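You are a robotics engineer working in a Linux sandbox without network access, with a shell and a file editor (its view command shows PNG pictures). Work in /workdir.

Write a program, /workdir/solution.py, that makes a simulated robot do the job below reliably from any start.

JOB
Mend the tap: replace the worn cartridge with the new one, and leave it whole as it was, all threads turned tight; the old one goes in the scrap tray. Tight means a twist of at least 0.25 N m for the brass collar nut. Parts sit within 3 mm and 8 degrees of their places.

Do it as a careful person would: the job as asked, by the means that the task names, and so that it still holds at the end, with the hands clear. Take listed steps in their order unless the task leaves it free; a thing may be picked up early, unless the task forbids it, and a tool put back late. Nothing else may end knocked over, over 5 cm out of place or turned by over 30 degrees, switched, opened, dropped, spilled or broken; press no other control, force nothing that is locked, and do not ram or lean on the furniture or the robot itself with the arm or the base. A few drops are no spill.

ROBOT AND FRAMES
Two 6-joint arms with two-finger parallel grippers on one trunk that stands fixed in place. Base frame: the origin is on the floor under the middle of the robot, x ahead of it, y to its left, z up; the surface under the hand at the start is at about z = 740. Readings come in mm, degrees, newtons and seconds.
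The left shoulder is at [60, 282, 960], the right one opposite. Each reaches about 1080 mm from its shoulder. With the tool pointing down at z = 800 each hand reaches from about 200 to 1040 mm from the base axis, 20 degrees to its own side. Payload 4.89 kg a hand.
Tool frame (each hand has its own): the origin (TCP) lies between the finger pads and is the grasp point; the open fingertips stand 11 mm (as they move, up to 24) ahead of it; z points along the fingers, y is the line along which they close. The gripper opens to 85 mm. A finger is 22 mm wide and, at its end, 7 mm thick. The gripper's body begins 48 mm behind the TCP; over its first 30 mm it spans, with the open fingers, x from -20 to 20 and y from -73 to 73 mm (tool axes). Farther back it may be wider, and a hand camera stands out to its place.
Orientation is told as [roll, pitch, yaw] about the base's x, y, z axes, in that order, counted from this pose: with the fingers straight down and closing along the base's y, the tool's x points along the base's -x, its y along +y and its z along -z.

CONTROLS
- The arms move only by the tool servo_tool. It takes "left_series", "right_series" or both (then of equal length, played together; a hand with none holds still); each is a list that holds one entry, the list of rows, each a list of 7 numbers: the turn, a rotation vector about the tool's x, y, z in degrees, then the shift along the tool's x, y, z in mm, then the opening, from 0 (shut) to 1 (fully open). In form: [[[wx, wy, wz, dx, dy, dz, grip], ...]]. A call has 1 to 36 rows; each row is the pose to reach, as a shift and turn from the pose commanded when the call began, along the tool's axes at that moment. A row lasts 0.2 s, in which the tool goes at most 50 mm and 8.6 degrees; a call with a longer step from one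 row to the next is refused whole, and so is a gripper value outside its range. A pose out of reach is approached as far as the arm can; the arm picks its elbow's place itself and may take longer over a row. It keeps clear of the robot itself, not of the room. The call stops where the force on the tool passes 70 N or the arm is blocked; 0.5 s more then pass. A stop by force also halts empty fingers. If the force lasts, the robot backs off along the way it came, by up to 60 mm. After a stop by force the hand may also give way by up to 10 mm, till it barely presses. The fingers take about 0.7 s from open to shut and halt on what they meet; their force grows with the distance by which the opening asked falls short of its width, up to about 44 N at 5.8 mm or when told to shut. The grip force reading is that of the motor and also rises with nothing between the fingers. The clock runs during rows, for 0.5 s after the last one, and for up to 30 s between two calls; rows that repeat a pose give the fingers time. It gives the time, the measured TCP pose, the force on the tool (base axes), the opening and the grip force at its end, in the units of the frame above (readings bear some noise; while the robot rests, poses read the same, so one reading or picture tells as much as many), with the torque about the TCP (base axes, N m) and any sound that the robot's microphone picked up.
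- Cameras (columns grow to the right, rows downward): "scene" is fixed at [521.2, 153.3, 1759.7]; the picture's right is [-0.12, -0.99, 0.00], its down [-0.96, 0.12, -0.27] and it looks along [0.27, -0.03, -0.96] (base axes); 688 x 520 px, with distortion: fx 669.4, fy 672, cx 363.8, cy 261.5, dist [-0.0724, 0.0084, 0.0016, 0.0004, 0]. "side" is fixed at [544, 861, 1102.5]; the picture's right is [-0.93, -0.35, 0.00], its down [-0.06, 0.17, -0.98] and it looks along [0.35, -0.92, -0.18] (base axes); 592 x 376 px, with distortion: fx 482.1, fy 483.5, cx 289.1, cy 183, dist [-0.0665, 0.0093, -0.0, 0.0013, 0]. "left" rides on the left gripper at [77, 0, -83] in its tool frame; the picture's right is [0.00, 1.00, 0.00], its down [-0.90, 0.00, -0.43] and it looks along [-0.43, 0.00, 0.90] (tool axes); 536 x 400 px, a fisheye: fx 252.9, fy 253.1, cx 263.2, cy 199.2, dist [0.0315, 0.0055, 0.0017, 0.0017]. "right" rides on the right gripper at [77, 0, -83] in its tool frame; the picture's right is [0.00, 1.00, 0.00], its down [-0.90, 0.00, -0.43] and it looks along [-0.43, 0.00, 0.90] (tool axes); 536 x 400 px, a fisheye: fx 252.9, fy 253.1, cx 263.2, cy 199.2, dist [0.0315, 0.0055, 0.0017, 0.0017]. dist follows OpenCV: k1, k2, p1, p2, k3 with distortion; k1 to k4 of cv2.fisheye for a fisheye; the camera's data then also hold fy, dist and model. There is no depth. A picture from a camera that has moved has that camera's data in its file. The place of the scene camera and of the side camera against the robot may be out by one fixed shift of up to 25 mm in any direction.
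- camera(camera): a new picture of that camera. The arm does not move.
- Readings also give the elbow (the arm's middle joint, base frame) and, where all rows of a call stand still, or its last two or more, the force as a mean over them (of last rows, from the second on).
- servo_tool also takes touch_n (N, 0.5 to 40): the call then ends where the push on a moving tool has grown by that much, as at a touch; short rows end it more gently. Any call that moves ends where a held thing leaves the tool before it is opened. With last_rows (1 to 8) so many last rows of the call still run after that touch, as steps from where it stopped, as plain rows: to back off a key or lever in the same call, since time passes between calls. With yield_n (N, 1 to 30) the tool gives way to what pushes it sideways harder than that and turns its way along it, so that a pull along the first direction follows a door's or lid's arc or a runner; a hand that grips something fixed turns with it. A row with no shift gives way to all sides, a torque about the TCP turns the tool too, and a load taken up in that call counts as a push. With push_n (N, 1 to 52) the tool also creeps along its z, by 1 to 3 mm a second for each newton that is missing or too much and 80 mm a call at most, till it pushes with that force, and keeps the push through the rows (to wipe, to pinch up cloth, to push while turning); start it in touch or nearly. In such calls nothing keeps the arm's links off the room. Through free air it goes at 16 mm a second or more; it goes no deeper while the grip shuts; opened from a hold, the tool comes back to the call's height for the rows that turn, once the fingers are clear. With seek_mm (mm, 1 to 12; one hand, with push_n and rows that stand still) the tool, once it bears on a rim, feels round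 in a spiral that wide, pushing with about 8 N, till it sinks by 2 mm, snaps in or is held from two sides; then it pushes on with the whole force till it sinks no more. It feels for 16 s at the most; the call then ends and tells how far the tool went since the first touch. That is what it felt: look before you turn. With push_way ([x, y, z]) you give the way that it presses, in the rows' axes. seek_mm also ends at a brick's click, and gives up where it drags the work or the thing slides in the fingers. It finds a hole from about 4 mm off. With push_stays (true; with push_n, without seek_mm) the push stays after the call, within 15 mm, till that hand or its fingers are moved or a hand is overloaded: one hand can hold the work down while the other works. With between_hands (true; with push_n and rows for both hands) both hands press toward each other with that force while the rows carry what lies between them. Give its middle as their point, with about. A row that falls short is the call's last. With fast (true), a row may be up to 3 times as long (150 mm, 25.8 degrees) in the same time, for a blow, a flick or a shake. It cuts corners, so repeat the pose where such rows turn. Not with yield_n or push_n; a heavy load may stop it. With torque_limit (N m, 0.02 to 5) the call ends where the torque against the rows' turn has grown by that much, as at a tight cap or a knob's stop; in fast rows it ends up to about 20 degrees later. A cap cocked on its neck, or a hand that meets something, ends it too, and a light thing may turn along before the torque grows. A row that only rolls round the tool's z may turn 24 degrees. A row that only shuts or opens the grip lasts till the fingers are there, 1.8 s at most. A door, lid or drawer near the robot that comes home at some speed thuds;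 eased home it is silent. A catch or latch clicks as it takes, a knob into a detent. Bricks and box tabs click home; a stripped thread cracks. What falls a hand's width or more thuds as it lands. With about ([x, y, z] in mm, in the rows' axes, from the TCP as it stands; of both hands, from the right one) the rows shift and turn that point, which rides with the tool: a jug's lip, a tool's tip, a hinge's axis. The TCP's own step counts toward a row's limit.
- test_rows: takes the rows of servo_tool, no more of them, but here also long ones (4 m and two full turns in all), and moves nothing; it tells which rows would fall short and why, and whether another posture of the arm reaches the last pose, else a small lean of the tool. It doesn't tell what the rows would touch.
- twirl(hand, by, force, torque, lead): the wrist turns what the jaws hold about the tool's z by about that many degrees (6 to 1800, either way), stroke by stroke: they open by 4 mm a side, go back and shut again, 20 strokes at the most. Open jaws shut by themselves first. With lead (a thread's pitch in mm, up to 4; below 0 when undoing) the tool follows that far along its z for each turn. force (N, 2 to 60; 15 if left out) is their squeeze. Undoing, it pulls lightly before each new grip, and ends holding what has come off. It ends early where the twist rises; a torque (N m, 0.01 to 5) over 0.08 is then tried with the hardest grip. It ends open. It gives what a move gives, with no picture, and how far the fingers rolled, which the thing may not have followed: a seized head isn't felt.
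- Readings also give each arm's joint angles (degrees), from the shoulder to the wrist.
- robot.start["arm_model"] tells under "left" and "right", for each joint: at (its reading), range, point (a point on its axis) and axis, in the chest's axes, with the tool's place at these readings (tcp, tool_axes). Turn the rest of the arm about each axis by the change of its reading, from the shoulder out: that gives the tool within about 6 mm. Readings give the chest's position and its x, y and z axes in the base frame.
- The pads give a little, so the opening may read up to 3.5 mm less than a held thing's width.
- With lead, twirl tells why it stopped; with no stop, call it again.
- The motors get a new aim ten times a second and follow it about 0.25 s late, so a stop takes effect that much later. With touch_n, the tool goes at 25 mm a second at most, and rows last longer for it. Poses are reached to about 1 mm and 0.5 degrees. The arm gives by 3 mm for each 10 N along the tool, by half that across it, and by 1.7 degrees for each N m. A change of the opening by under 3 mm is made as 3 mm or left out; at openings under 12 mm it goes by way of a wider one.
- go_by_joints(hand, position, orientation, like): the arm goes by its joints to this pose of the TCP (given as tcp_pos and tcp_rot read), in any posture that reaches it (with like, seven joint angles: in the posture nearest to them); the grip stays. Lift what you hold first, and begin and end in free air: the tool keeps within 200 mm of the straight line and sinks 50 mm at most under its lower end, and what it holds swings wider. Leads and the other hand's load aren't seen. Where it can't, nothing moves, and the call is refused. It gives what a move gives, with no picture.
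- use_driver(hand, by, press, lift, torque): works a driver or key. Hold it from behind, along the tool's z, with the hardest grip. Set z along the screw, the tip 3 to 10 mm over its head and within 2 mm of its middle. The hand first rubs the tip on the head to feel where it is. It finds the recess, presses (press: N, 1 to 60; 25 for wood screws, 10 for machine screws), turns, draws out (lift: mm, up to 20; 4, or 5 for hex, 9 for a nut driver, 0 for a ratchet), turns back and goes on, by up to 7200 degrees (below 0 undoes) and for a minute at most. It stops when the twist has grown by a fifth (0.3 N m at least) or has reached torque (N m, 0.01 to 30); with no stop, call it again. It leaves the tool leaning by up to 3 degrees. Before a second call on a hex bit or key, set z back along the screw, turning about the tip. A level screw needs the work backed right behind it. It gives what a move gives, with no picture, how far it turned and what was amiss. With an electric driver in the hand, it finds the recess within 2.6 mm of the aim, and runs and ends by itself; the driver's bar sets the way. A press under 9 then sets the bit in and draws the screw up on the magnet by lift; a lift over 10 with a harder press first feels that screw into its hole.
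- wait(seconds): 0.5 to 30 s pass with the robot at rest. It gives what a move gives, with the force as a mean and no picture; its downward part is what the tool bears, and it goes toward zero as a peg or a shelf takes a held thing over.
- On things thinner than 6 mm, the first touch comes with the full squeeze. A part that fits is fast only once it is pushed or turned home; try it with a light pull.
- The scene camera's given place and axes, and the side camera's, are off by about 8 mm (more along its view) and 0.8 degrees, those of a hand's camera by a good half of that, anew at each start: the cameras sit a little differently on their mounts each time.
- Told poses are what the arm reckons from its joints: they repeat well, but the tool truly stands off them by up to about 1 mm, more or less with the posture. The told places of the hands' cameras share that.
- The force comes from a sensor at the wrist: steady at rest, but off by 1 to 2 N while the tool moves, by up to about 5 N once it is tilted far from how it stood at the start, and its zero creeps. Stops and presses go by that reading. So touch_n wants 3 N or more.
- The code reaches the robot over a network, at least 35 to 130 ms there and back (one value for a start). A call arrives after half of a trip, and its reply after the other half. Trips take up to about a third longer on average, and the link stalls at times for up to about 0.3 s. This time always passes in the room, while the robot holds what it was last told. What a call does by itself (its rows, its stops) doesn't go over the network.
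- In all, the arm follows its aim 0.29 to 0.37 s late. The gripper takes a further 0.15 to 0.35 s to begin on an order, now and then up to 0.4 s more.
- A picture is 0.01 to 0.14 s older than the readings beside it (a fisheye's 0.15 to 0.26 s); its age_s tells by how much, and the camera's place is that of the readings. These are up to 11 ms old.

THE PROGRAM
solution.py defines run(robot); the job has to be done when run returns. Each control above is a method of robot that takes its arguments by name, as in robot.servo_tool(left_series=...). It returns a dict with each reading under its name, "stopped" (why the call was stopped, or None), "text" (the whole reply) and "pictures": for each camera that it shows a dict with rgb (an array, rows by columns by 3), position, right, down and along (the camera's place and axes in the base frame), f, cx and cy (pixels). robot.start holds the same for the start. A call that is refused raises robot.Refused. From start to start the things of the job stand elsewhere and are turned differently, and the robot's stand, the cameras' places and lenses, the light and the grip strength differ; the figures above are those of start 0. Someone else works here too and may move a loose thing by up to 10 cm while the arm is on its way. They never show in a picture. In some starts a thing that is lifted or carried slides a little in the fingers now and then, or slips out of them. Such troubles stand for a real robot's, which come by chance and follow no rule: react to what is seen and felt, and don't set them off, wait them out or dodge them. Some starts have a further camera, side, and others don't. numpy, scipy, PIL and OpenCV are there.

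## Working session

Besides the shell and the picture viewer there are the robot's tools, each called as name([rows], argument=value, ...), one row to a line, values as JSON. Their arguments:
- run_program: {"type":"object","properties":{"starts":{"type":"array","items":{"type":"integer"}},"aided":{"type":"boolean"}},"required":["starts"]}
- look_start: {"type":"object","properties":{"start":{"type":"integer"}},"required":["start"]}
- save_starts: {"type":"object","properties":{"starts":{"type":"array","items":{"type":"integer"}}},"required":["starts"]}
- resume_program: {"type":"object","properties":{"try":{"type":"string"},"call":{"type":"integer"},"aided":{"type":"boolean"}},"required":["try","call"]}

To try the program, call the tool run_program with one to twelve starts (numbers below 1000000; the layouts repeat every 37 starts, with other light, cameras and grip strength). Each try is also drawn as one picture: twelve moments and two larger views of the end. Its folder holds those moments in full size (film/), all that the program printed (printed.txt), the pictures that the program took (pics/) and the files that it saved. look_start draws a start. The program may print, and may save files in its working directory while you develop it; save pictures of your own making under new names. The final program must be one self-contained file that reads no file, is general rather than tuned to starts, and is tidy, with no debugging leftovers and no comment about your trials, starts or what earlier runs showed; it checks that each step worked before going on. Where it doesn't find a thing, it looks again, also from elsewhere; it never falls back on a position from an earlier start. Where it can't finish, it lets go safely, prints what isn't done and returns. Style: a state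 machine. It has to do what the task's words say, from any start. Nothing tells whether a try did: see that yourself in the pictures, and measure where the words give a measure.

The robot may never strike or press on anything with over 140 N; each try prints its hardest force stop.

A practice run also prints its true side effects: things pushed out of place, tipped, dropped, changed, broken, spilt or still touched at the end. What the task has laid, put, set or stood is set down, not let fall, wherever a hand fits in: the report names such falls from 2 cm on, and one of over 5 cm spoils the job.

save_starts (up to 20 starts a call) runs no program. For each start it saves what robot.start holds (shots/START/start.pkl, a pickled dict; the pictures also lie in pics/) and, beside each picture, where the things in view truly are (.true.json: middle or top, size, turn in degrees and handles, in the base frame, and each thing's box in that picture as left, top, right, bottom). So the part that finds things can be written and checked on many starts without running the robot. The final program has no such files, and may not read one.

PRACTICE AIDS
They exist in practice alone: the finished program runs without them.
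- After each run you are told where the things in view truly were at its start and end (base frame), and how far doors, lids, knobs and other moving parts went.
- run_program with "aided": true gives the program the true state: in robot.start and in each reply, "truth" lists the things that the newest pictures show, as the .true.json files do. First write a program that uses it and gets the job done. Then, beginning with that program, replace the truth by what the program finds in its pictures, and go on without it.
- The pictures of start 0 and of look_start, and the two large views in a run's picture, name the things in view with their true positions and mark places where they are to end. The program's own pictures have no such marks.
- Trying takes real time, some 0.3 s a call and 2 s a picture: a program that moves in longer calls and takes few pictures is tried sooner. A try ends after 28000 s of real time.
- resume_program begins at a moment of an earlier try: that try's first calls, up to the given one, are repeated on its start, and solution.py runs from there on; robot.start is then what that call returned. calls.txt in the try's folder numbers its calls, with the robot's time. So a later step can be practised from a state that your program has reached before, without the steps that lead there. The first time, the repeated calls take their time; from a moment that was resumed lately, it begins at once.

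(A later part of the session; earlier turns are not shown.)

View /workdir/tmp/a.png

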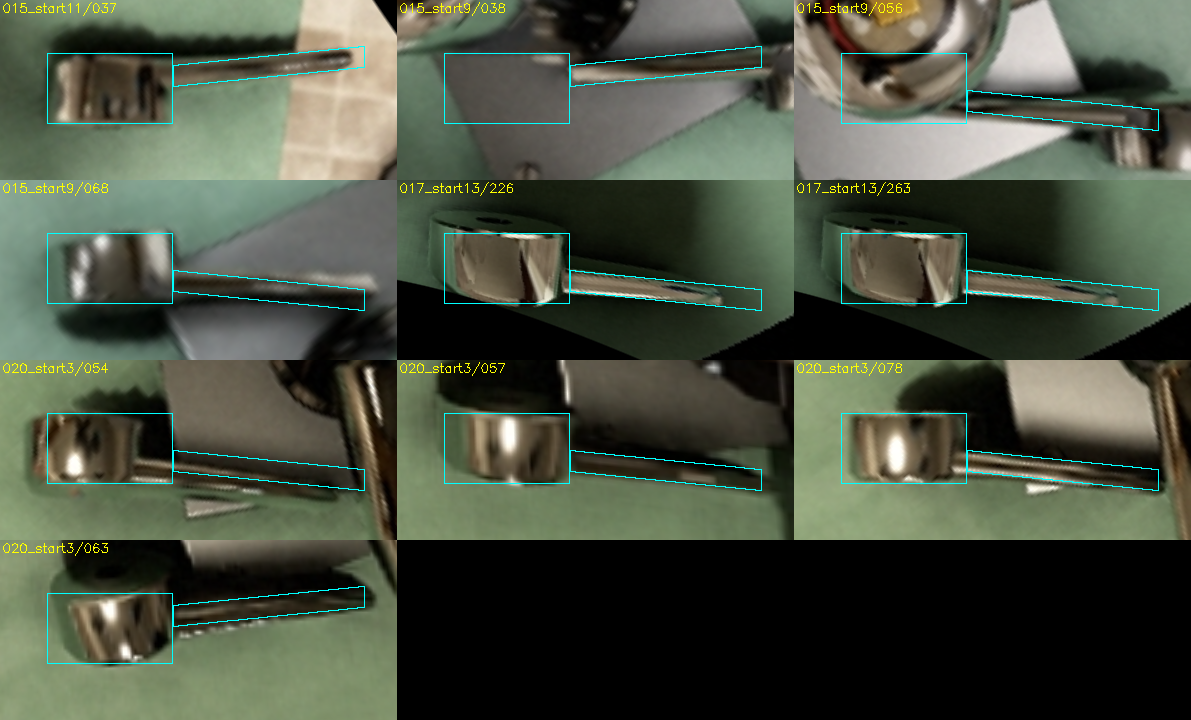

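```bash
cd /workdir && wc -l src/*.py && cat build.sh && cat src/00_head.py src/10_vision.py
```

```text
   57 src/00_head.py
  306 src/10_vision.py
  194 src/20_arm.py
  111 src/25_parts.py
  655 src/30_job.py
   73 src/90_dev.py
 1396 total
#!/bin/bash
cd /workdir
if [ "$1" = final ]; then cat src/[0-3]*.py > solution.py; else cat src/[0-3]*.py src/90_dev.py $1 > solution.py; fi
python3 -c "import ast;ast.parse(open('solution.py').read())"; wc -l solution.py
"""Mend a mixer tap: strip it, swap its cartridge and build it up again.

Lengths are in mm, angles in degrees, forces in N.  The frame of a thing stands on
its foot with z up; its spout, handle or lug points along -x.  A hand of the same
yaw thus closes across that feature and has its camera on that side.
"""
import itertools
import math
from dataclasses import dataclass
from enum import Enum, auto

import cv2
import numpy as np
from scipy.optimize import least_squares
from scipy.spatial.transform import Rotation

BENCH_Z = 740.0
TRAVEL_Z = BENCH_Z + 186    # a hand at this height clears the tap with all that it holds
CAMERA_ARM = 77.0           # how far a hand's camera stands out from the hand's axis
FINGERTIP = 23.6            # how far the nearly shut fingertips stand ahead of the hand's pose
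PINCH = 15.6                # how far the point of the pads that grips stands ahead of it
FULL_OPENING = 85.0
UP = np.array([0.0, 0.0, 1.0])


def rotation(axes, angles):
    return Rotation.from_euler(axes, angles, degrees=True).as_matrix()


def wrap(angle, period=360.0):
    return (angle + period / 2) % period - period / 2


def heading(yaw):
    return np.array([math.cos(math.radians(yaw)), math.sin(math.radians(yaw))])


def bearing(vector):
    return math.degrees(math.atan2(vector[1], vector[0]))


def at(xy, z):
    return np.array([xy[0], xy[1], z], float)


def turned(xy, yaw):
    return np.asarray(xy) @ rotation("z", yaw)[:2, :2].T


def length(vectors):
    return np.linalg.norm(vectors, axis=-1)


def ramp(values, low, high):
    return np.clip((values - low) / (high - low), 0.0, 1.0)


# ---------------------------------------------------------------------------- seeing

def colour_classes(image):
    """How much each pixel is of each colour (0 to 1), judged against the green bench."""
    red, green, blue = cv2.split(image)
    on_bench = (green > 1.02 * np.maximum(red, blue)) & (green > 30)
    bench = np.median(image[on_bench] if on_bench.any() else image.reshape(-1, 3), axis=0)
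    red, green, blue = cv2.split((image / np.maximum(bench, 1) + 0.05).astype(np.float32))
    redness, blueness = np.log(red / green), np.log(blue / green)
    classes = {
        "red": ramp(redness, 0.6, 1.1) * ramp(redness + blueness, 0.3, 0.7),
        "pink": ramp(redness, 0.3, 0.55) * ramp(redness + blueness, 0.3, 0.5),
        "blue": ramp(blueness, 0.2, 0.45) * ramp(blueness - redness, 0.1, 0.4),
        "brass": ramp(-blueness, 0.15, 0.45) * ramp(redness, 0.15, 0.3) * ramp(-redness, -1.3, -1.0),
    }
    not_green = np.maximum(ramp(redness, 0.08, 0.2), ramp(image[..., 0], 235, 250))
    classes["warm"] = not_green * (1 - classes["red"])
    classes["white"] = classes["warm"] * ramp(green, 0.6, 1.1)
    classes["grey"] = classes["warm"] * (1 - classes["brass"])
    classes["brown"] = classes["warm"] * ramp(redness - blueness, 0.25, 0.5)
    classes["bench"] = (1 - not_green) * (1 - classes["blue"]) * ramp(green, 0.08, 0.2)
    tint = np.log((red + 0.4) / (blue + 0.4))
    tint -= cv2.GaussianBlur(tint, (0, 0), 6)
    classes["red dot"] = ramp(tint, 0.04, 0.18) * ramp(redness, 0.3, 0.5)
    classes["blue dot"] = ramp(-tint, 0.04, 0.18) * ramp(blueness - redness, -0.1, 0.1)
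    classes["plain"] = 1 - ramp(abs(tint), 0.08, 0.2)
    classes.update({f"not {colour}": 1 - classes[colour] for colour in ("red", "pink", "blue", "warm")})
    return classes


class View:
    """A picture and its camera; trim corrects the camera's told place (mm) and axes (degrees)."""

    def __init__(self, picture, trim=np.zeros(6)):
        self.picture = picture
        self.image = cv2.GaussianBlur(np.asarray(picture["rgb"], np.float32), (0, 0), 0.7)
        self.classes = colour_classes(self.image)
        self.set_trim(trim)

    def set_trim(self, trim):
        told = np.column_stack([self.picture[axis] for axis in ("right", "down", "along")])
        self.position = np.asarray(self.picture["position"]) + told @ trim[:3]
        self.axes = told @ Rotation.from_rotvec(trim[3:], degrees=True).as_matrix()

    def project(self, points):
        """The pixels (column, row) of points of the base frame."""
        lens = self.picture
        local = (points - self.position) @ self.axes
        depth = np.maximum(local[..., 2], 1e-3)
        x, y = local[..., 0] / depth, local[..., 1] / depth
        radius = np.hypot(x, y) + 1e-9
        k = list(lens.get("dist", ())) + [0.0] * 5
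        if lens.get("model") == "fisheye":
            angle = np.arctan(radius)
            scale = angle * np.polyval([k[3], k[2], k[1], k[0], 1], angle ** 2) / radius
            x, y = x * scale, y * scale
        else:
            r2 = np.minimum(radius ** 2, 2.0)
            scale = np.polyval([k[4], k[1], k[0], 1], r2)
            x, y = (x * scale + 2 * k[2] * x * y + k[3] * (r2 + 2 * x * x),
                    y * scale + 2 * k[3] * x * y + k[2] * (r2 + 2 * y * y))
        return np.stack([lens["cx"] + lens["f"] * x, lens["cy"] + lens.get("fy", lens["f"]) * y], -1)

    def colour_at(self, colour, points):
        return sample(self.classes[colour], self.project(points))


def sample(image, pixels):
    """The image's values at a two-dimensional array of pixels; 0 outside of it."""
    return cv2.remap(image, pixels.astype(np.float32), None, cv2.INTER_LINEAR)


def grid(centre, reach, step, z=0.0):
    """Points of a level square about centre."""
    ticks = step * np.arange(-round(reach / step), round(reach / step) + 1)
    x, y = np.meshgrid(centre[0] + ticks, centre[1] + ticks)
    return np.dstack([x, y, np.full(x.shape, z)])


def disc(inner, outer, x0=0.0, y0=0.0):
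    return lambda x, y: (np.hypot(x - x0, y - y0) >= inner) & (np.hypot(x - x0, y - y0) <= outer)


def strip(start, end, half_width, y0=0.0, slope=0.0):
    return lambda x, y: (x >= start) & (x <= end) & (abs(y - y0 - slope * x) <= half_width)


def border(half_x, half_y, width):
    return lambda x, y: abs(np.maximum(abs(x) - half_x, abs(y) - half_y) - width / 2) <= width / 2


@dataclass
class Look:
    """What a thing looks like: level patches (height, shape, colour) within a radius."""
    radius: float
    period: float           # the turn after which it looks the same; 0 if it is round
    patches: list


@dataclass
class Sighting:
    xy: np.ndarray
    yaw: float = 0.0
    score: float = 0.0


TAP_LOOK = Look(125, 360, [
    (6, strip(-52, 52, 67), "warm"), (62, strip(-117, -65, 10), "warm"), (145, strip(-80, 15, 9), "warm"),
    (0, strip(60, 72, 75), "bench"), (0, strip(-72, -60, 75), "bench"),
    (0, strip(-60, 60, 6, 81), "bench"), (0, strip(-60, 60, 6, -81), "bench")])
LEAFLET_LOOK = Look(245, 360, [
    (0, strip(3, 25, 200), "warm"), (0, strip(-20, -3, 200), "bench"),
    (0, strip(0, 20, 10, 228), "not warm"), (0, strip(0, 20, 10, -228), "not warm")])
TRAY_LOOK = Look(115, 180, [
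    (22, strip(-68, 68, 53), "pink"), (22, border(65, 50, 6), "red"), (22, border(76, 61, 10), "not red")])
LEVER_LOOK = Look(22, 360, [
    (23, disc(0, 2, 4, 4), "red dot"), (23, disc(0, 2, 4, -4), "blue dot"), (23, disc(4, 6, 4, 4), "plain"),
    (23, disc(4, 6, 4, -4), "plain"), (23, disc(11, 19), "plain")])
LEVER_FLIPPED_LOOK = Look(66, 360, [
    (24, disc(0, 22, -38), "outline"), (24, disc(0, 6, -38), "outline"), (24, disc(8, 20, -38), "grey"),
    (7, strip(-18, 47, 11.5), "outline"), (7, strip(-10, 44, 8), "grey")])
LEVER_SIDE_LOOKS = {side: Look(66, 360, [
    (28, strip(-50, -9, 11.5), "outline"), (38, strip(-45, -15, 9), "grey"),
    (34, strip(-8, 55, 3.3, -side * 5, -side * 0.1), "outline"),
    (34, strip(-5, 50, 2, -side * 5, -side * 0.1), "grey"),
    (34, strip(-8, 20, 4, -side * 5, -side * 0.1), "outline")]) for side in (-1, 1)}
DOME_LOOK = Look(33, 0, [(28, disc(15, 24), "grey"), (19, disc(0, 27), "outline"), (31, disc(0, 14), "outline")])
DOME_FLIPPED_LOOK = Look(33, 0, [
    (32, disc(20, 24), "not warm"), (32, disc(0, 26.5), "outline"), (1, disc(0, 14), "outline"),
    (2, disc(15, 19), "grey")])
DOME_EDGE_LOOK = Look(42, 180, [
    (27, strip(-16, 16, 25), "outline"), (48, strip(-12, 12, 14), "grey"),
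    (9, strip(22, 28, 20), "not warm"), (9, strip(-28, -22, 20), "not warm"),
    (9, strip(-12, 12, 3, 36), "not warm"), (9, strip(-12, 12, 3, -36), "not warm")])
RING_LOOK = Look(24, 0, [(7, disc(13, 17), "red"), (7, disc(0, 17.3), "outline"), (7, disc(0, 13), "outline")])
RING_EDGE_LOOK = Look(28, 180, [
    (28, strip(-3, 3, 15), "red"), (17, strip(8, 14, 17), "not pink"), (17, strip(-14, -8, 17), "not pink"),
    (9, disc(0, 3, 0, 23), "not pink"), (9, disc(0, 3, 0, -23), "not pink"), (22, strip(-4, 4, 17), "outline")])
NUT_LOOK = Look(30, 0, [
    (17, disc(14, 24), "brass"), (17, disc(0, 24.2), "outline"), (17, disc(0, 13.3), "outline"),
    (17, disc(0, 20.5), "no outline")])
NUT_FLIPPED_LOOK = Look(30, 0, [
    (12, disc(14, 24), "brass"), (17, disc(0, 24.2), "outline"), (2, disc(0, 13.3), "outline"),
    (17, disc(0, 20.5), "outline")])
NUT_EDGE_LOOK = Look(32, 180, [(40, strip(-7, 7, 20), "brass"), (30, strip(-8.5, 8.5, 24), "outline")])
NEW_LOOK = Look(34, 0, [
    (32, disc(13, 18), "blue"), (51, disc(0, 12), "white"), (68, disc(0, 4), "warm"), (25, disc(26, 32), "not blue")])
NEW_LYING_LOOK = Look(56, 360, [
    (28, strip(-13, 13, 14), "blue"), (26, strip(20, 31, 10), "grey"), (22, strip(35, 50, 3), "warm")])
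WORN_LOOK = Look(24, 0, [
    (40, disc(0, 16), "brown"), (51, disc(6, 11), "grey"), (68, disc(0, 4), "brass"), (34, disc(0, 17.5), "outline")])
WORN_LYING_LOOK = Look(56, 360, [
    (28, strip(-13, 13, 14), "brown"), (20, strip(-18, 18, 17.5), "outline"), (20, strip(18, 33, 12.5), "outline"),
    (22, strip(20, 50, 3), "warm")])


def edge_field(image):
    """The edges of an image as two maps: strength times cosine and sine of twice their direction."""
    down, right = np.gradient(np.atleast_3d(image), axis=(0, 1))
    return np.array([(right ** 2 - down ** 2).sum(axis=2), (2 * right * down).sum(axis=2)], np.float32)


def evidence(view, kind, points):
    """Maps of what a patch of that kind looks for, over a level grid of points."""
    if "outline" not in kind:
        return [view.colour_at(kind, points)]
    field = edge_field(np.log(sample(view.image, view.project(points)) + 25))
    return field / (np.hypot(*field) + 0.004)


def agreement(maps, mask, kind):
    """How well a patch agrees with the maps at each place; about 1 where it fits."""
    kernels = edge_field(cv2.GaussianBlur(mask, (0, 0), 0.7)) if "outline" in kind else mask[None]
    kernels = kernels / np.linalg.norm(kernels, axis=0).sum()
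    share = np.clip(sum(cv2.filter2D(layer, -1, kernel) for layer, kernel in zip(maps, kernels)), 0, 1)
    return {"outline": share / 0.7, "no outline": 1 - share}.get(kind, share)


def match(view, look, centre, reach, step, foot_z, yaws=None, shun=()):
    """The best place of a look within reach of centre, away from the obstacles to shun."""
    places = grid(centre, reach + look.radius, step)
    maps = [evidence(view, kind, places + UP * (foot_z + height)) for height, _, kind in look.patches]
    allowed = np.abs(places[..., :2] - centre).max(axis=-1) <= reach
    for obstacle in shun:
        allowed &= obstacle.beside(places[..., :2]) > 8
    if yaws is None:
        yaws = np.arange(0, look.period or 1, 7.5)
    best = Sighting(np.array(centre, float))
    for yaw in yaws:
        local = grid((0, 0), look.radius, step) @ rotation("z", yaw)
        score = allowed.astype(np.float32)
        for layers, (_, shape, kind) in zip(maps, look.patches):
            score *= agreement(layers, shape(local[..., 0], local[..., 1]).astype(np.float32), kind)
        peak = np.unravel_index(score.argmax(), score.shape)
        if np.cbrt(score[peak]) > best.score:
            best = Sighting(places[peak][:2], wrap(yaw), float(np.cbrt(score[peak])))
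    return best


def spot(view, look, centre, reach, foot_z, shun=()):
    """Match a look roughly over the whole area, then finely at the best place."""
    rough = match(view, look, centre, reach, max(1.0, look.radius / 35), foot_z, shun=shun)
    return match(view, look, rough.xy, 4, 1.0, foot_z, rough.yaw + np.arange(-6, 7, 1.5) if look.period else None)


def arc(radius, z, start=0.0, end=360.0, x0=0.0, y0=0.0):
    """An edge: rows of a point and a second point just beside it, about 1 mm apart."""
    count = max(12, round(radius * math.radians(end - start)))
    angles = np.radians(np.linspace(start, end, count, endpoint=False))[:, None] + [0.0, 0.01]
    return np.dstack([x0 + radius * np.cos(angles), y0 + radius * np.sin(angles), np.full(angles.shape, z)])


def line(start, end, spacing=1.0):
    start, end = np.array(start, float), np.array(end, float)
    shares = np.linspace(0, 1, round(length(end - start) / spacing))[:, None] + [0.0, 0.001]
    return start + shares[..., None] * (end - start)


def outline(half_x, half_y, z, spacing):
    x, y = 0.8 * half_x, 0.8 * half_y
    return np.vstack([line((side * half_x, -y, z), (side * half_x, y, z), spacing) for side in (-1, 1)]
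                     + [line((-x, side * half_y, z), (x, side * half_y, z), spacing) for side in (-1, 1)])


def edge_normals(view, edges):
    pixels = view.project(edges)
    tangents = pixels[:, 1] - pixels[:, 0]
    return pixels[:, 0], tangents[:, ::-1] * [1, -1] / length(tangents)[:, None]


def contrast(view, pixels, normals):
    return length(sample(view.image, pixels + 0.6 * normals) - sample(view.image, pixels - 0.6 * normals))


def trace(view, placed, start, spread, reaches=(4.0, 2.5, 1.5)):
    """Fit the edges placed(values) to the picture, from start +- spread.

    Gives the values and the share of the edges that the picture bears out.
    """
    start = values = np.array(start, float)
    for reach in reaches:
        pixels, normals = edge_normals(view, placed(values))
        steps = np.arange(-reach, reach + 0.01, 0.1)
        strength = contrast(view, pixels[:, None] + steps[:, None] * normals[:, None], normals[:, None])
        best = (strength * (1 - 0.3 * (steps / reach) ** 2)).argmax(axis=1)
        found = pixels + steps[best, None] * normals
        weights = ramp(strength[np.arange(len(best)), best], 3, 15) * (abs(steps[best]) < reach - 0.15)

        def misses(trial):
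            return ((view.project(placed(trial)[:, 0]) - found) * normals).sum(axis=1)

        values = least_squares(lambda trial: np.r_[weights * misses(trial), 0.5 * (trial - start) / spread],
                               values, loss="cauchy", f_scale=reach / 3).x
    return values, float(np.mean((weights > 0.3) & (abs(misses(values)) < 0.8)))


def trace_upright(view, edges, guess, foot_z, turn=20.0):
    """Sharpen the sighting of a thing that stands upright at a known height."""
    def placed(values):
        return edges @ rotation("z", values[2]).T + at(values[:2], foot_z)

    values, share = trace(view, placed, [*guess.xy, guess.yaw], np.array([3.0, 3.0, turn]))
    return Sighting(values[:2], values[2], share)


def lug_sighting(view, xy):
    """The yaw of the upright new cartridge, from its light lug; the score is 1 if nothing else is like it."""
    yaws = np.arange(360)
    rim = np.array([[at(xy - radius * heading(yaw), BENCH_Z + 36) for radius in (17.5, 18.5, 19.5)] for yaw in yaws])
    lightness = np.log(sample(view.image, view.project(rim))[..., 0].mean(axis=1) + 25)

    def sector(start, end):
        return np.mean([np.roll(lightness, -shift) for shift in range(start, end + 1)], axis=0)

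    peaks = (sector(-5, 5) + sector(-9, 9)) / 2 - np.maximum(sector(-26, -14), sector(14, 26))
    yaw = float(peaks.argmax())
    rival = peaks[abs(wrap(yaws - yaw)) > 25].max()
    return Sighting(xy, wrap(yaw), 1 - max(rival, 0.03) / max(peaks.max(), 0.03))


def fit_trim(marks):
    """The camera trim under which the marks, one fixed point as each view placed it, agree.

    Gives the trim, the point and the worst miss in pixels.
    """
    pixels = [view.project(mark) for view, mark in marks.items()]
    middle = np.mean(list(marks.values()), axis=0)

    def misses(values):
        for view in marks:
            view.set_trim(values[:6])
        seen = [view.project(at(values[6:], middle[2])) for view in marks]
        return np.r_[np.ravel(np.subtract(seen, pixels)) / 0.3, values[:3] / 4.0, values[3:6] / 0.4]

    values = least_squares(misses, np.r_[np.zeros(6), middle[:2]]).x
    worst = 0.3 * abs(misses(values)[:-6]).max()
    return values[:6], values[6:], worst


PLATE_EDGES = outline(55, 70, 6, 2.0)
DOT_EDGES = np.vstack([arc(2, 23, x0=4, y0=side) for side in (-4, 4)])
DOME_EDGES = np.vstack([arc(14, 31.5), arc(27, 19)])
RING_EDGES = np.vstack([arc(13, 8), arc(17.5, 8)])
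NUT_EDGES = np.vstack([arc(13.3, 17), arc(24.2, 17)])
CARTRIDGE_EDGES = np.vstack([arc(17.5, 36), arc(12.5, 51)])
```

```bash
cd /workdir && cat src/20_arm.py src/25_parts.py
```

```text
# ---------------------------------------------------------------------------- moving

class Dropped(Exception):
    """The hand has lost what it held."""


class Blocked(Exception):
    """A move was stopped on its way."""


class Stuck(Exception):
    """The job cannot go on."""


def pose_at(xy, z, yaw=0.0, lean=0.0):
    """A pose with the fingers down; a lean above 0 lowers the camera's side."""
    return np.array([xy[0], xy[1], z, 0.0, -lean, yaw])


def tool_axes(pose):
    return rotation("xyz", pose[3:]) @ np.diag([-1.0, 1.0, -1.0])


def at_height(pose, z):
    return np.r_[pose[:2], z, pose[3:]]


def drawn_back(pose, distance):
    return np.r_[pose[:3] - distance * tool_axes(pose)[:, 2], pose[3:]]


def pinching(xy, height, yaw, lean):
    """The pose in which the pads grip a point at that height over the bench."""
    return drawn_back(pose_at(xy, BENCH_Z + height, yaw, lean), PINCH)


def steps(start, goal, step, turn=8.0):
    way = goal - start
    count = max(1, math.ceil(length(way[:3]) / step), math.ceil(length(way[3:]) / turn))
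    return list(np.linspace(start, goal, count + 1)[1:])


def hand_points(opening):
    """Points on the fingers, body and camera of a hand, in its tool frame."""
    gap = opening / 2
    levels = [(22, 11, gap, gap + 7), (5, 11, gap, gap + 10), (-15, 14, gap, gap + 18),
              (-35, 18, gap, min(gap + 38, 73)), (-48, 20, 0, 70), (-72, 20, 0, 70), (-85, 38, 0, 45),
              (-130, 40, 0, 40)]
    points = [(x, side * y, z) for z, half, inner, outer in levels
              for x in (-half, 0, half) for y in np.linspace(inner, outer, 4) for side in (-1, 1)]
    return np.array(points + [(x, y, -68) for x in (55, 77, 99) for y in (-22, 0, 22)])


class Arm:
    """One arm.  Poses are [x, y, z, roll, pitch, yaw]; aim is the one last commanded."""

    SPAN = 814.0            # from the shoulder to the first joint of the wrist, all but stretched
    OFFSET = 134.0          # of the wrist from the plane of the forearm
    WRIST = 100.0           # from that joint to the hand's axis
    HAND = 242.0            # from there to the hand's pose

    def __init__(self, robot, side):
        self.robot, self.side = robot, side
        self.pivot = np.add(robot.start["chest position"], robot.start["arm_model"][side]["point"][0])
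        self.trim = np.zeros(6)
        self.opening = FULL_OPENING
        self.held_width = None
        self.sounds = []
        self.read(robot.start)
        self.aim = self.pose

    def read(self, reply):
        self.joints = reply[f"{self.side}_joint angles"]
        self.width = reply[f"{self.side}_width"]
        self.stopped = reply.get("stopped") or ""
        if reply.get("heard"):
            self.sounds.append(reply["heard"])
        self.pose = np.r_[reply[f"{self.side}_tcp_pos"], reply[f"{self.side}_tcp_rot"]]
        wound = self.joints[6] - self.joints[0]
        self.pose[5] = wound + wrap(self.pose[5] - wound)

    def azimuth(self, xy):
        return bearing(xy - self.pivot[:2])

    def wrist(self, pose):
        """The middles of the wrist's last two joints and of its first."""
        fingers = tool_axes(pose)[:, 2]
        last = pose[:3] - self.HAND * fingers
        offset = math.copysign(self.OFFSET, self.pivot[1]) / max(length(last[:2] - self.pivot[:2]), self.OFFSET)
        outward = heading(self.azimuth(last[:2]) + math.degrees(math.asin(offset)))
        cos, sin = heading(bearing([-fingers[2], fingers[:2] @ outward]))
        second = last - self.WRIST * at(cos * outward, sin)
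        return np.array([last, second, second + at(turned(outward, 90), 0) * math.copysign(self.OFFSET, offset)])

    def spare_reach(self, pose):
        """By how much the stretched arm would reach beyond a pose."""
        span = self.wrist(pose)[2] - self.pivot
        return math.sqrt(self.SPAN ** 2 - span[2] ** 2) - length(span[:2])

    def nearest(self, pose):
        return pose + np.r_[min(0.0, self.spare_reach(pose)) * heading(self.azimuth(pose[:2])), np.zeros(4)]

    def play(self, poses, **guard):
        axes = tool_axes(self.aim)
        rows = [np.r_[Rotation.from_matrix(axes.T @ tool_axes(pose)).as_rotvec(degrees=True),
                      (pose[:3] - self.aim[:3]) @ axes, self.opening / FULL_OPENING].tolist() for pose in poses]
        self.read(self.robot.servo_tool(**{f"{self.side}_series": [rows]}, **guard))
        way = poses[-1] - self.aim
        if "row's line" in self.stopped and way.any():
            self.aim = self.aim + way * ((self.pose - self.aim) @ way) / (way @ way)
        elif self.stopped or "push_n" in guard:
            self.aim = self.pose
        else:
            self.aim = poses[-1]
        self.check_hold()

    def check_hold(self):
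        if self.held_width and (self.width < self.held_width - 5 or "left the tool" in self.stopped):
            self.held_width, self.aim = None, self.pose
            raise Dropped

    def follow(self, poses, **guard):
        """Go through the poses; tells whether nothing stopped the hand."""
        while poses:
            count = sum(length(pose[3:] - self.aim[3:]) < 170 for pose in poses[:36])
            self.play(poses[:count], **guard)
            if self.stopped:
                return False
            poses = poses[count:]
        return True

    def go(self, poses, **guard):
        if not self.follow(poses, **guard):
            raise Blocked

    def move(self, goal, step=40.0, turn=8.0, **guard):
        return self.follow(steps(self.aim, goal, step, turn), **guard)

    def rise(self, by, step=40.0, **guard):
        return self.move(at_height(self.aim, self.aim[2] + by), step, **guard)

    def feel_down(self, z, force=5.0, step=2.0):
        """Sink to z or until the hand bears on something with that force; gives the height reached."""
        self.move(at_height(self.aim, z), step, touch_n=force)
        return self.pose[2]

    def press(self, force, poses):
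        """Push down with that force through the poses, then rise by more than the arm has given way."""
        self.play(poses, push_n=force, push_way=(-UP @ tool_axes(self.aim)).tolist())
        self.rise(0.7 * force, 8.0)
        self.aim = self.pose

    def travel(self, goal):
        """Rise to the height of a pose, then go to it, or as near to it as the arm reaches."""
        if self.aim[2] < goal[2] - 1:
            self.go(steps(self.aim, self.nearest(at_height(self.aim, goal[2])), 40.0))
        self.go([self.nearest(pose) for pose in steps(self.aim, self.nearest(goal), 40.0)])

    def settle(self):
        """Command the aim outright, which rids it of the errors that relative moves gather."""
        self.read(self.robot.go_by_joints(hand=self.side, position=self.aim[:3].tolist(),
                                          orientation=wrap(self.aim[3:]).tolist(), like=list(self.joints)))
        self.check_hold()

    def park(self):
        self.travel(pose_at(self.pivot[:2] + [320, math.copysign(60, self.pivot[1])], self.pivot[2] + 120))

    def open_to(self, opening):
        self.opening, self.held_width = opening, None
        self.play([self.aim])

    def grip(self, width, tolerance=3.0):
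        """Shut the fingers; tells whether they hold something of that width."""
        self.open_to(0.0)
        if abs(self.width - width) < tolerance:
            self.held_width = min(width, self.width)
        return self.held_width is not None

    def twirl(self, **settings):
        self.held_width = None
        self.read(self.robot.twirl(hand=self.side, **settings))
        self.aim = self.pose
        self.opening = min(self.width, FULL_OPENING)

    def look(self):
        self.play([self.aim])
        return View(self.robot.camera(camera=self.side)["pictures"][self.side], self.trim)

    def look_down_at(self, xy, yaw=None, z=TRAVEL_Z):
        yaw = self.azimuth(xy) if yaw is None else yaw
        self.travel(pose_at(xy + CAMERA_ARM * heading(yaw), z, yaw))
        return self.look()


# ---------------------------------------------------------------------------- the parts

class Place(Enum):
    TAP = "on the tap"
    BENCH = "on the bench"
    TRAY = "in the scrap tray"
    HAND = "in the hand"


ANY_WAY = tuple(range(-180, 180, 10))
ACROSS = (0, 180)


@dataclass(eq=False)
class Lie:
    """A way in which a part rests on the bench.  On its side, it has its top towards +x."""
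    look: Look
    height: float
    width: float            # where it is gripped
    hold: float             # height of the upright hand that grips it
    twists: tuple = ANY_WAY  # yaws of the hand, less its own, at which it can be gripped
    turns: tuple = ()       # quarter turns that stand it up: x, height before and height after of the point gripped
    spine: tuple = (0, 0)   # from and to which x it stretches, less its radius
    topple: int = 0         # the way along y in which it has to be pushed over instead


@dataclass(eq=False)
class Part:
    name: str
    lies: list              # the upright one first
    edges: np.ndarray
    seat: float             # height of its foot over the bench when it sits on the tap
    radius: float
    feeler: float           # opening at which the fingertips bear on its top
    entry: float            # if it catches higher than this over its seat, it has missed
    push_fit: bool = False
    snaps: bool = False
    place: Place = Place.TAP
    home_z: float = None    # the height of its foot as felt before it came off
    xy: np.ndarray = None
    yaw: float = 0.0
    twist: float = 0.0      # the yaw, less its own, and the lean of the hand that holds it
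    lean: float = 0.0
    true: bool = False      # whether it is held well enough known to be fitted

    def __post_init__(self):
        self.upright = self.lie = self.lies[0]

    @property
    def extent(self):
        return self.radius + max(map(abs, self.lie.spine))

    def spine(self):
        return self.xy + np.linspace(*self.lie.spine, 7)[:, None] * heading(self.yaw)

    def top_points(self):
        """Where fingertips can be set on it, the best places first."""
        beside = [self.xy + 0.4 * self.radius * heading(yaw) for yaw in range(0, 360, 60)]
        return list(self.spine()[[0, 6, 3]]) if any(self.lie.spine) else [self.xy] + beside

    def grip_pose(self, xy, yaw):
        """The pose of the hand that holds it, were it resting on the bench there."""
        height = self.lie.hold - PINCH + 9 * abs(heading(self.lean)[1])
        return pinching(xy, height, yaw + self.twist, self.lean)


def tap_parts():
    """Lever, dome cover, stop ring, collar nut, worn cartridge and new cartridge."""
    lever = [Lie(LEVER_LOOK, 23, 44, 25, (0, -20, 20, 160, 180, 200), spine=(-65, 0)),
             Lie(LEVER_FLIPPED_LOOK, 25, 27, 24.5, ACROSS, ((0, 15, 60), (9, 60, 19)), (-38, 27))]
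    lever += [Lie(look, 44, 23, 34, ACROSS, spine=(-30, 35), topple=side) for side, look in LEVER_SIDE_LOOKS.items()]
    dome = [Lie(DOME_LOOK, 31, 54, 24),
            Lie(DOME_FLIPPED_LOOK, 32, 54, 30, turns=((0, 20, 27), (4, 27, 16))),
            Lie(DOME_EDGE_LOOK, 54, 54, 38, ACROSS, ((0, 27, 16),))]
    ring = [Lie(RING_LOOK, 8, 33.6, 24.5),
            Lie(RING_EDGE_LOOK, 34, 33.6, 30, ACROSS, ((11, 17, 15),))]
    nut = [Lie(NUT_LOOK, 17, 48.4, 24),
           Lie(NUT_FLIPPED_LOOK, 17, 48.4, 24, turns=((0, 15, 24), (13, 24, 15))),
           Lie(NUT_EDGE_LOOK, 48, 48.4, 36, ACROSS, ((6, 24, 15),))]
    worn = [Lie(WORN_LOOK, 70, 25, 62.5), Lie(WORN_LYING_LOOK, 38, 36, 28, ACROSS, spine=(0, 34))]
    new = [Lie(NEW_LOOK, 70, 25, 62.5), Lie(NEW_LYING_LOOK, 38, 36, 28, ACROSS, ((-2, 17.5, 16),), (0, 34))]
    return [
        Part("lever", lever, DOT_EDGES, seat=121, radius=22, feeler=20, entry=10.5, push_fit=True, snaps=True),
        Part("dome cover", dome, DOME_EDGES, seat=88, radius=27, feeler=28, entry=12, push_fit=True, snaps=True),
        Part("stop ring", ring, RING_EDGES, seat=105, radius=17, feeler=28, entry=8),
        Part("collar nut", nut, NUT_EDGES, seat=88, radius=24, feeler=34, entry=13),
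        Part("worn cartridge", worn, CARTRIDGE_EDGES, seat=66, radius=20, feeler=0, entry=30, push_fit=True),
        Part("new cartridge", new, CARTRIDGE_EDGES, seat=66, radius=20, feeler=0, entry=30, push_fit=True,
             place=Place.BENCH),
    ]


@dataclass
class Obstacle:
    """All within a radius of a level line, between two heights over the bench."""
    start: np.ndarray
    end: np.ndarray
    radius: float
    top: float
    bottom: float = -math.inf

    def beside(self, xy):
        way = self.end - self.start
        share = np.clip((xy - self.start) @ way / max(way @ way, 1e-9), 0, 1)
        return length(xy - self.start - share[..., None] * way) - self.radius

    def distance(self, points):
        heights = points[:, 2] - BENCH_Z
        return np.max([self.beside(points[:, :2]), heights - self.top, self.bottom - heights], axis=0).min()
```

```bash
cd /workdir && sed -n 1,340p src/30_job.py
```

```text
# ---------------------------------------------------------------------------- the job

class State(Enum):
    SURVEY = auto()
    GAUGE = auto()
    CHOOSE = auto()
    TAKE_OFF = auto()
    LAY_DOWN = auto()
    SCRAP = auto()
    FIND = auto()
    STAND_UP = auto()
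    PICK_UP = auto()
    DRAG_CLEAR = auto()
    FIT = auto()
    TIGHTEN = auto()
    CHECK_SEAT = auto()
    RECOVER = auto()
    LET_GO = auto()
    WITHDRAW = auto()
    END = auto()


MISSING = 3.5               # a part is not on the tap if the fingertips get this far below its top
NUT_PITCH = 1.5
NUT_THREAD = 5.0            # how far the nut sinks from resting on its thread to tight
NUT_TORQUE = 0.6            # N m
STROKE = 300.0              # turn of the wrist with one grip on the nut
PUSH = 52.0                 # force that takes a push fit home
LEANS = (-52.0, 38.0)       # of the hand, before and after it gives a part a quarter turn
LEAN_CHOICES = (0, -20, 20, -35, 35, -50)
UPRIGHT_FAVOUR = 0.08       # how much better another lie has to match before it is believed
PATIENCE = 30               # choices that one step of the plan may take


def winding_cost(wound):
    return 2 * max(0, wound - 125) + 200 * max(0, wound - 162)


class Repair:
    def __init__(self, robot):
        self.robot = robot
        self.arms = [Arm(robot, side) for side in ("left", "right")]
        self.arm = self.fitter = self.arms[0]
        self.parts = tap_parts()
        self.lever, self.dome, self.ring, self.nut, self.worn, self.new = self.parts
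        covers = [self.lever, self.dome, self.ring, self.nut]
        self.plan = ([(part, Place.BENCH) for part in covers] + [(self.worn, Place.TRAY), (self.new, Place.TAP)]
                     + [(part, Place.TAP) for part in reversed(covers)])
        self.part, self.goal = self.plan[0]
        self.choices = 0
        self.false_taps = []
        self.taken_spots = []
        self.vain_poses = []
        self.turning_spot = None

    def run(self):
        handlers = {
            State.SURVEY: self.survey, State.GAUGE: self.gauge, State.CHOOSE: self.choose,
            State.TAKE_OFF: self.take_off, State.LAY_DOWN: self.lay_down, State.SCRAP: self.scrap,
            State.FIND: self.find, State.STAND_UP: self.stand_up, State.PICK_UP: self.pick_up,
            State.DRAG_CLEAR: self.drag_clear, State.FIT: self.fit, State.TIGHTEN: self.tighten,
            State.CHECK_SEAT: self.check_seat, State.RECOVER: self.recover, State.LET_GO: self.let_go,
            State.WITHDRAW: self.withdraw,
        }
        ways_out = {State.LET_GO: State.WITHDRAW, State.WITHDRAW: State.END}
        state = State.SURVEY
        while state is not State.END:
            try:
                state = handlers[state]()
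            except Dropped:
                print(f"The {self.part.name} slipped out of the fingers.")
                state = ways_out.get(state, State.RECOVER)
            except Blocked:
                print(f"The {self.arm.side} arm met something on its way.")
                state = ways_out.get(state, State.WITHDRAW if state in (State.SURVEY, State.GAUGE) else State.CHOOSE)
            except (Stuck, self.robot.Refused) as trouble:
                print(f"Cannot go on: {trouble}.")
                state = ways_out.get(state, State.LET_GO)
        for part, goal in self.plan:
            print(f"Not done: {part.name} to be put {goal.value}.")
        if not self.plan:
            print("The tap is mended.")

    # ------------------------------------------------------------------------ states

    def survey(self):
        """Find the tap roughly, and choose the arm that reaches it best."""
        self.scene = self.look_over_bench()
        middle = np.array([700.0, 0.0])
        self.tap = match(self.scene, TAP_LOOK, middle, 650, 5, BENCH_Z, np.arange(-60, 61, 5), self.false_taps)
        self.arm = self.fitter = max(self.arms, key=lambda arm: arm.spare_reach(pose_at(self.tap.xy, TRAVEL_Z)))
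        return State.GAUGE

    def gauge(self):
        """Measure the tap, and with it the cameras, on the two dots of the lever; then place all else."""
        arm, foot_z = self.arm, BENCH_Z + self.lever.seat
        views = [arm.look_down_at(self.tap.xy, self.tap.yaw, TRAVEL_Z + 100)]
        tap = match(views[0], TAP_LOOK, self.tap.xy, 80, 2.5, BENCH_Z, self.tap.yaw + np.arange(-14, 15, 2))
        views.append(arm.look_down_at(tap.xy, tap.yaw))
        for turn in (-50, -100, 100, 50, 0):
            arm.travel(pose_at(tap.xy, TRAVEL_Z, tap.yaw + turn))
            views.append(arm.look())
        marks = {}
        for view in views:
            hub = match(view, LEVER_LOOK, tap.xy, 35, 0.5, foot_z, [tap.yaw])
            if hub.score > 0.65:
                hub = trace_upright(view, DOT_EDGES, hub, foot_z)
                marks[view] = at(hub.xy + 4 * heading(hub.yaw), foot_z + self.lever.upright.height)
        trim, mark, worst = fit_trim(marks) if len(marks) > 3 else (None, None, math.inf)
        if worst > 2.0:
            self.false_taps.append(Obstacle(self.tap.xy, self.tap.xy, 20 * len(self.false_taps) - 8, 0))
            if len(self.false_taps) > 5:
                raise Stuck("the tap is not to be found")
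            return State.SURVEY
        views[0].set_trim(trim)
        arm.trim, tap.xy = trim, mark - 4 * heading(tap.yaw)
        tap.yaw = trace_upright(views[0], PLATE_EDGES, tap, BENCH_Z).yaw
        tap.xy = mark - 4 * heading(tap.yaw)
        self.scene.position += at(tap.xy - self.tap.xy, 0)
        self.tap = tap
        self.tray = match(self.scene, TRAY_LOOK, tap.xy, 650, 6, BENCH_Z)
        self.new.xy = match(self.scene, NEW_LOOK, tap.xy, 450, 2.5, BENCH_Z).xy
        self.leaflet = match(self.scene, LEAFLET_LOOK, tap.xy, 300, 5, BENCH_Z, tap.yaw + np.arange(-40, 41, 2.5))
        return State.CHOOSE

    def choose(self):
        """Pick the next state from where the part in turn is and where it has to go."""
        if not self.plan:
            return State.WITHDRAW
        self.part, self.goal = part, goal = self.plan[0]
        self.choices += 1
        if self.choices > PATIENCE:
            raise Stuck(f"the {part.name} will not go {goal.value}")
        if part.place is not Place.HAND:
            return State.TAKE_OFF if part.place is Place.TAP else State.FIND
        if goal is Place.TRAY and self.arm is self.scrapper() and not part.lean:
            return State.SCRAP
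        if goal is Place.TAP and self.arm is self.fitter and part.true:
            return State.FIT
        return State.LAY_DOWN

    def take_off(self):
        """Pull the part off the tap; the nut is unscrewed first."""
        arm, part = self.use(self.fitter), self.part
        foot_z = self.feel_foot()
        if part.home_z is None:
            if abs(foot_z - BENCH_Z - part.seat) > 5:
                raise Stuck(f"the {part.name} is not felt on the tap")
            part.home_z = foot_z
        elif foot_z < part.home_z - MISSING:
            return State.RECOVER
        self.straddle(foot_z)
        if not (arm.grip(part.upright.width, 5.0) and (part is not self.nut or self.unscrew())
                and arm.rise(min(30, TRAVEL_Z - arm.aim[2]), 2.5)):
            arm.open_to(part.upright.width + 20)
            return State.CHOOSE
        part.place, part.lie, part.twist, part.lean, part.true = Place.HAND, part.upright, 0.0, 0.0, False
        self.new.home_z = self.worn.home_z
        return State.CHOOSE

    def lay_down(self):
        """Set the part on a bare spot in reach of the arm that needs it next, or where it can be stood up."""
        arm, part = self.arm, self.part
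        fallen = part.lie is not part.upright and part is not self.worn
        if fallen:
            xy = self.turning_spot = self.bare_spot([arm], 150, 330)
            yaw = arm.azimuth(xy) + math.copysign(90, -arm.pivot[1])
        else:
            xy, yaw = self.bare_spot([arm, self.user()], 75, 185), self.tap.yaw
        pose = self.unwound(part.grip_pose(xy, yaw))
        self.carry(pose)
        if not self.set_down(pose):
            self.taken_spots.append((xy, 30))
            return State.CHOOSE
        part.xy, part.yaw = xy, yaw
        return self.step_done() if self.goal is Place.BENCH and not fallen else State.CHOOSE

    def scrap(self):
        """Set the worn cartridge in the tray, with a last look that the tray is still there."""
        self.find_tray()
        if self.arm is not self.scrapper():
            return State.CHOOSE
        pose = self.tray_pose(self.arm)
        self.carry(pose)
        floor = grid(self.tray.xy, 40, 2, BENCH_Z + 20)
        moved = self.arm.look().colour_at("bench", floor).mean() > 0.15
        if (not moved or self.choices > 4) and self.set_down(pose):
            self.part.xy = self.tray.xy
        return State.CHOOSE

    def find(self):
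        """Look for the loose part, from straight above where the arm reaches, and see how it lies."""
        part = self.part
        best = None
        for xy in self.likely_places():
            best = max(filter(None, [best, self.look_for_part(xy)]), key=lambda found: found[0].score)
            as_left = best[1] is part.lie and length(best[0].xy - part.xy) < 25
            if best[0].score > (0.5 if as_left else 0.8):
                break
        else:
            if best[0].score < 0.58:
                raise Stuck(f"the {part.name} is not to be found")
        seen, lie, view = best
        part.lie, part.xy, part.yaw, part.true = lie, seen.xy, seen.yaw if lie.look.period else part.yaw, False
        if self.goal is Place.TRAY and self.in_tray(view):
            part.place = Place.TRAY
            return self.step_done()
        arm = self.use(self.picker(part.xy))
        if not arm.trim.any():
            self.trim_camera()
            return State.CHOOSE
        if lie is part.upright:
            self.measure(view, seen)
        elif self.turning_spot is not None and length(part.xy - self.turning_spot) < 50:
            if not lie.look.period or abs(wrap(part.yaw - arm.azimuth(part.xy) - 90, 180)) < 25:
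                return State.STAND_UP
        if self.goal is Place.BENCH and part.true and length(part.xy - self.tray.xy) > 110:
            return self.step_done()
        return State.PICK_UP

    def stand_up(self):
        """Turn a fallen part back onto its foot, a quarter at a time, keeping it between the fingers."""
        arm, part, lie = self.arm, self.part, self.part.lie
        if lie.topple:
            way = lie.topple * heading(part.yaw + 90)
            arm.opening = 0.0
            self.approach(self.unwound(pinching(part.xy - 30 * way, lie.height, part.yaw, 0)), 0)
            arm.move(arm.aim + np.r_[55 * way, np.zeros(4)], 5.0, touch_n=15)
            return State.CHOOSE
        arm.opening = lie.width + 20
        for number, (x, before, after) in enumerate(lie.turns):
            xy = part.xy + x * heading(part.yaw)
            start = self.unwound(pinching(xy, before, part.yaw, LEANS[0]))
            swing = np.linspace(*LEANS, 19)
            if number == 0:
                self.approach(start, 30)
            else:
                arm.go([pinching(xy, before, start[5], lean) for lean in swing[::-1]])
            arm.move(start, 4.0, touch_n=6)
            if not arm.grip(lie.width):
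                break
            arm.rise(12, 6.0)
            heights = np.linspace(before, after, len(swing)) + 12
            arm.go([pinching(xy, height, start[5], lean) for height, lean in zip(heights, swing)])
            arm.feel_down(arm.aim[2] - 18, 4.0, 1.5)
            arm.open_to(lie.width + 4)
        arm.open_to(lie.width + 20)
        arm.move(drawn_back(arm.aim, 70), 15.0)
        return State.CHOOSE

    def pick_up(self):
        """Take the part from the bench, with a last look that it is still there."""
        arm, part, lie = self.arm, self.part, self.part.lie
        pose = self.plan_grip()
        if self.hindrance(pose) > 600 and self.way_out(self.obstacles(), 35).any():
            return State.DRAG_CLEAR
        self.vain_poses.append(pose)
        opening = arm.opening
        self.approach(pose, lie.height + FINGERTIP + 10 - lie.hold)
        if self.choices % 3:
            seen = match(arm.look(), lie.look, part.xy, 40, 1, BENCH_Z, [part.yaw])
            if seen.score < 0.2 or length(seen.xy - part.xy) > 8:
                return State.CHOOSE
        arm.move(pose, 4.0, touch_n=5)
        short = length(arm.pose[:3] - pose[:3])
        if short > 9 or not arm.grip(lie.width, 4.0):
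            arm.open_to(opening)
            arm.move(drawn_back(pose, 70), 15.0)
            return State.CHOOSE
        self.vain_poses.clear()
        part.place = Place.HAND
        part.true = part.true and not part.lean and short < 2.5
        shift = self.way_out(self.tap_obstacles(), 5)
        if shift.any():
            arm.move(arm.aim + np.r_[shift, 2, np.zeros(3)], 5.0, touch_n=15)
        arm.rise(15, 5.0)
        return State.CHOOSE

    def drag_clear(self):
        """Draw a part that the fingers cannot get round into the open, with their tips set lightly on it."""
        arm, part = self.arm, self.part
        arm.opening = 0.0
        pose = min((self.unwound(pinching(xy, part.lie.height, yaw, lean))
                    for xy, yaw, lean in itertools.product(part.top_points(), range(0, 360, 30), LEAN_CHOICES)),
                   key=self.hindrance)
        self.vain_poses.append(pose)
        self.approach(pose, 25)
        arm.move(drawn_back(pose, 12 - part.lie.height), 2.0, touch_n=4)
        shift = self.way_out(self.obstacles(), 35)
        arm.press(6.0, steps(arm.aim, arm.aim + np.r_[shift, np.zeros(4)], 4.0))
        arm.move(drawn_back(arm.aim, 60), 15.0)
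        part.xy = part.xy + shift
        return State.CHOOSE

    def fit(self):
        """Lower the part onto the tap, feeling round if it catches, and push it home."""
        arm, part = self.arm, self.part
        home = self.unwound(pose_at(self.tap.xy, part.home_z + part.upright.hold, self.tap.yaw + part.twist))
        self.carry(home)
        arm.settle()
        shifts = [(0, 0, turn) for turn in ((0, 4, -4) if part is self.lever else (0,))]
        for dx, dy, turn in shifts + [(1.5, 0, 0), (-1.5, 0, 0), (0, 1.5, 0), (0, -1.5, 0), (3, 0, 0), (-3, 0, 0)]:
            arm.move(pose_at(self.tap.xy + turned((dx, dy), home[5]), arm.aim[2], home[5] + turn))
            if arm.feel_down(home[2] - 10, 6.0, 2.5) < home[2] + part.entry:
                break
            arm.rise(4)
        else:
            part.true = False
            return State.CHOOSE
        if part.push_fit:
            arm.feel_down(min(home[2], arm.aim[2]) - 14, 30.0, 1.5)
        arm.open_to(part.upright.width + 20)
        part.place = Place.TAP
        return State.TIGHTEN if part is self.nut else State.CHECK_SEAT

    def tighten(self):
        """Run the nut down, if it rests square on its thread, until it takes the torque."""
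        arm, part = self.arm, self.part
        foot_z = self.feel_foot()
        if not -2 < foot_z - part.home_z < NUT_THREAD + 2:
            return State.CHOOSE
        self.straddle(foot_z)
        for _ in range(4):
            arm.twirl(by=1800, force=30, lead=NUT_PITCH, torque=NUT_TORQUE)
            if "torque asked for" in arm.stopped:
                return State.CHECK_SEAT
        return State.CHOOSE

    def check_seat(self):
        """The part has to sit as deep as it did at first; press on it until it has snapped in."""
        arm, part = self.arm, self.part
        excess = self.feel_foot() - part.home_z
        for _ in range(2):
            loose = part.snaps and "snap" not in "".join(arm.sounds[-1:])
            if part.push_fit and -2 < excess < part.entry and (excess > 0.7 or loose):
                arm.press(PUSH, [arm.aim] * 14)
                excess = self.feel_foot() - part.home_z
        return self.step_done() if abs(excess) < 1.5 else State.CHOOSE
```

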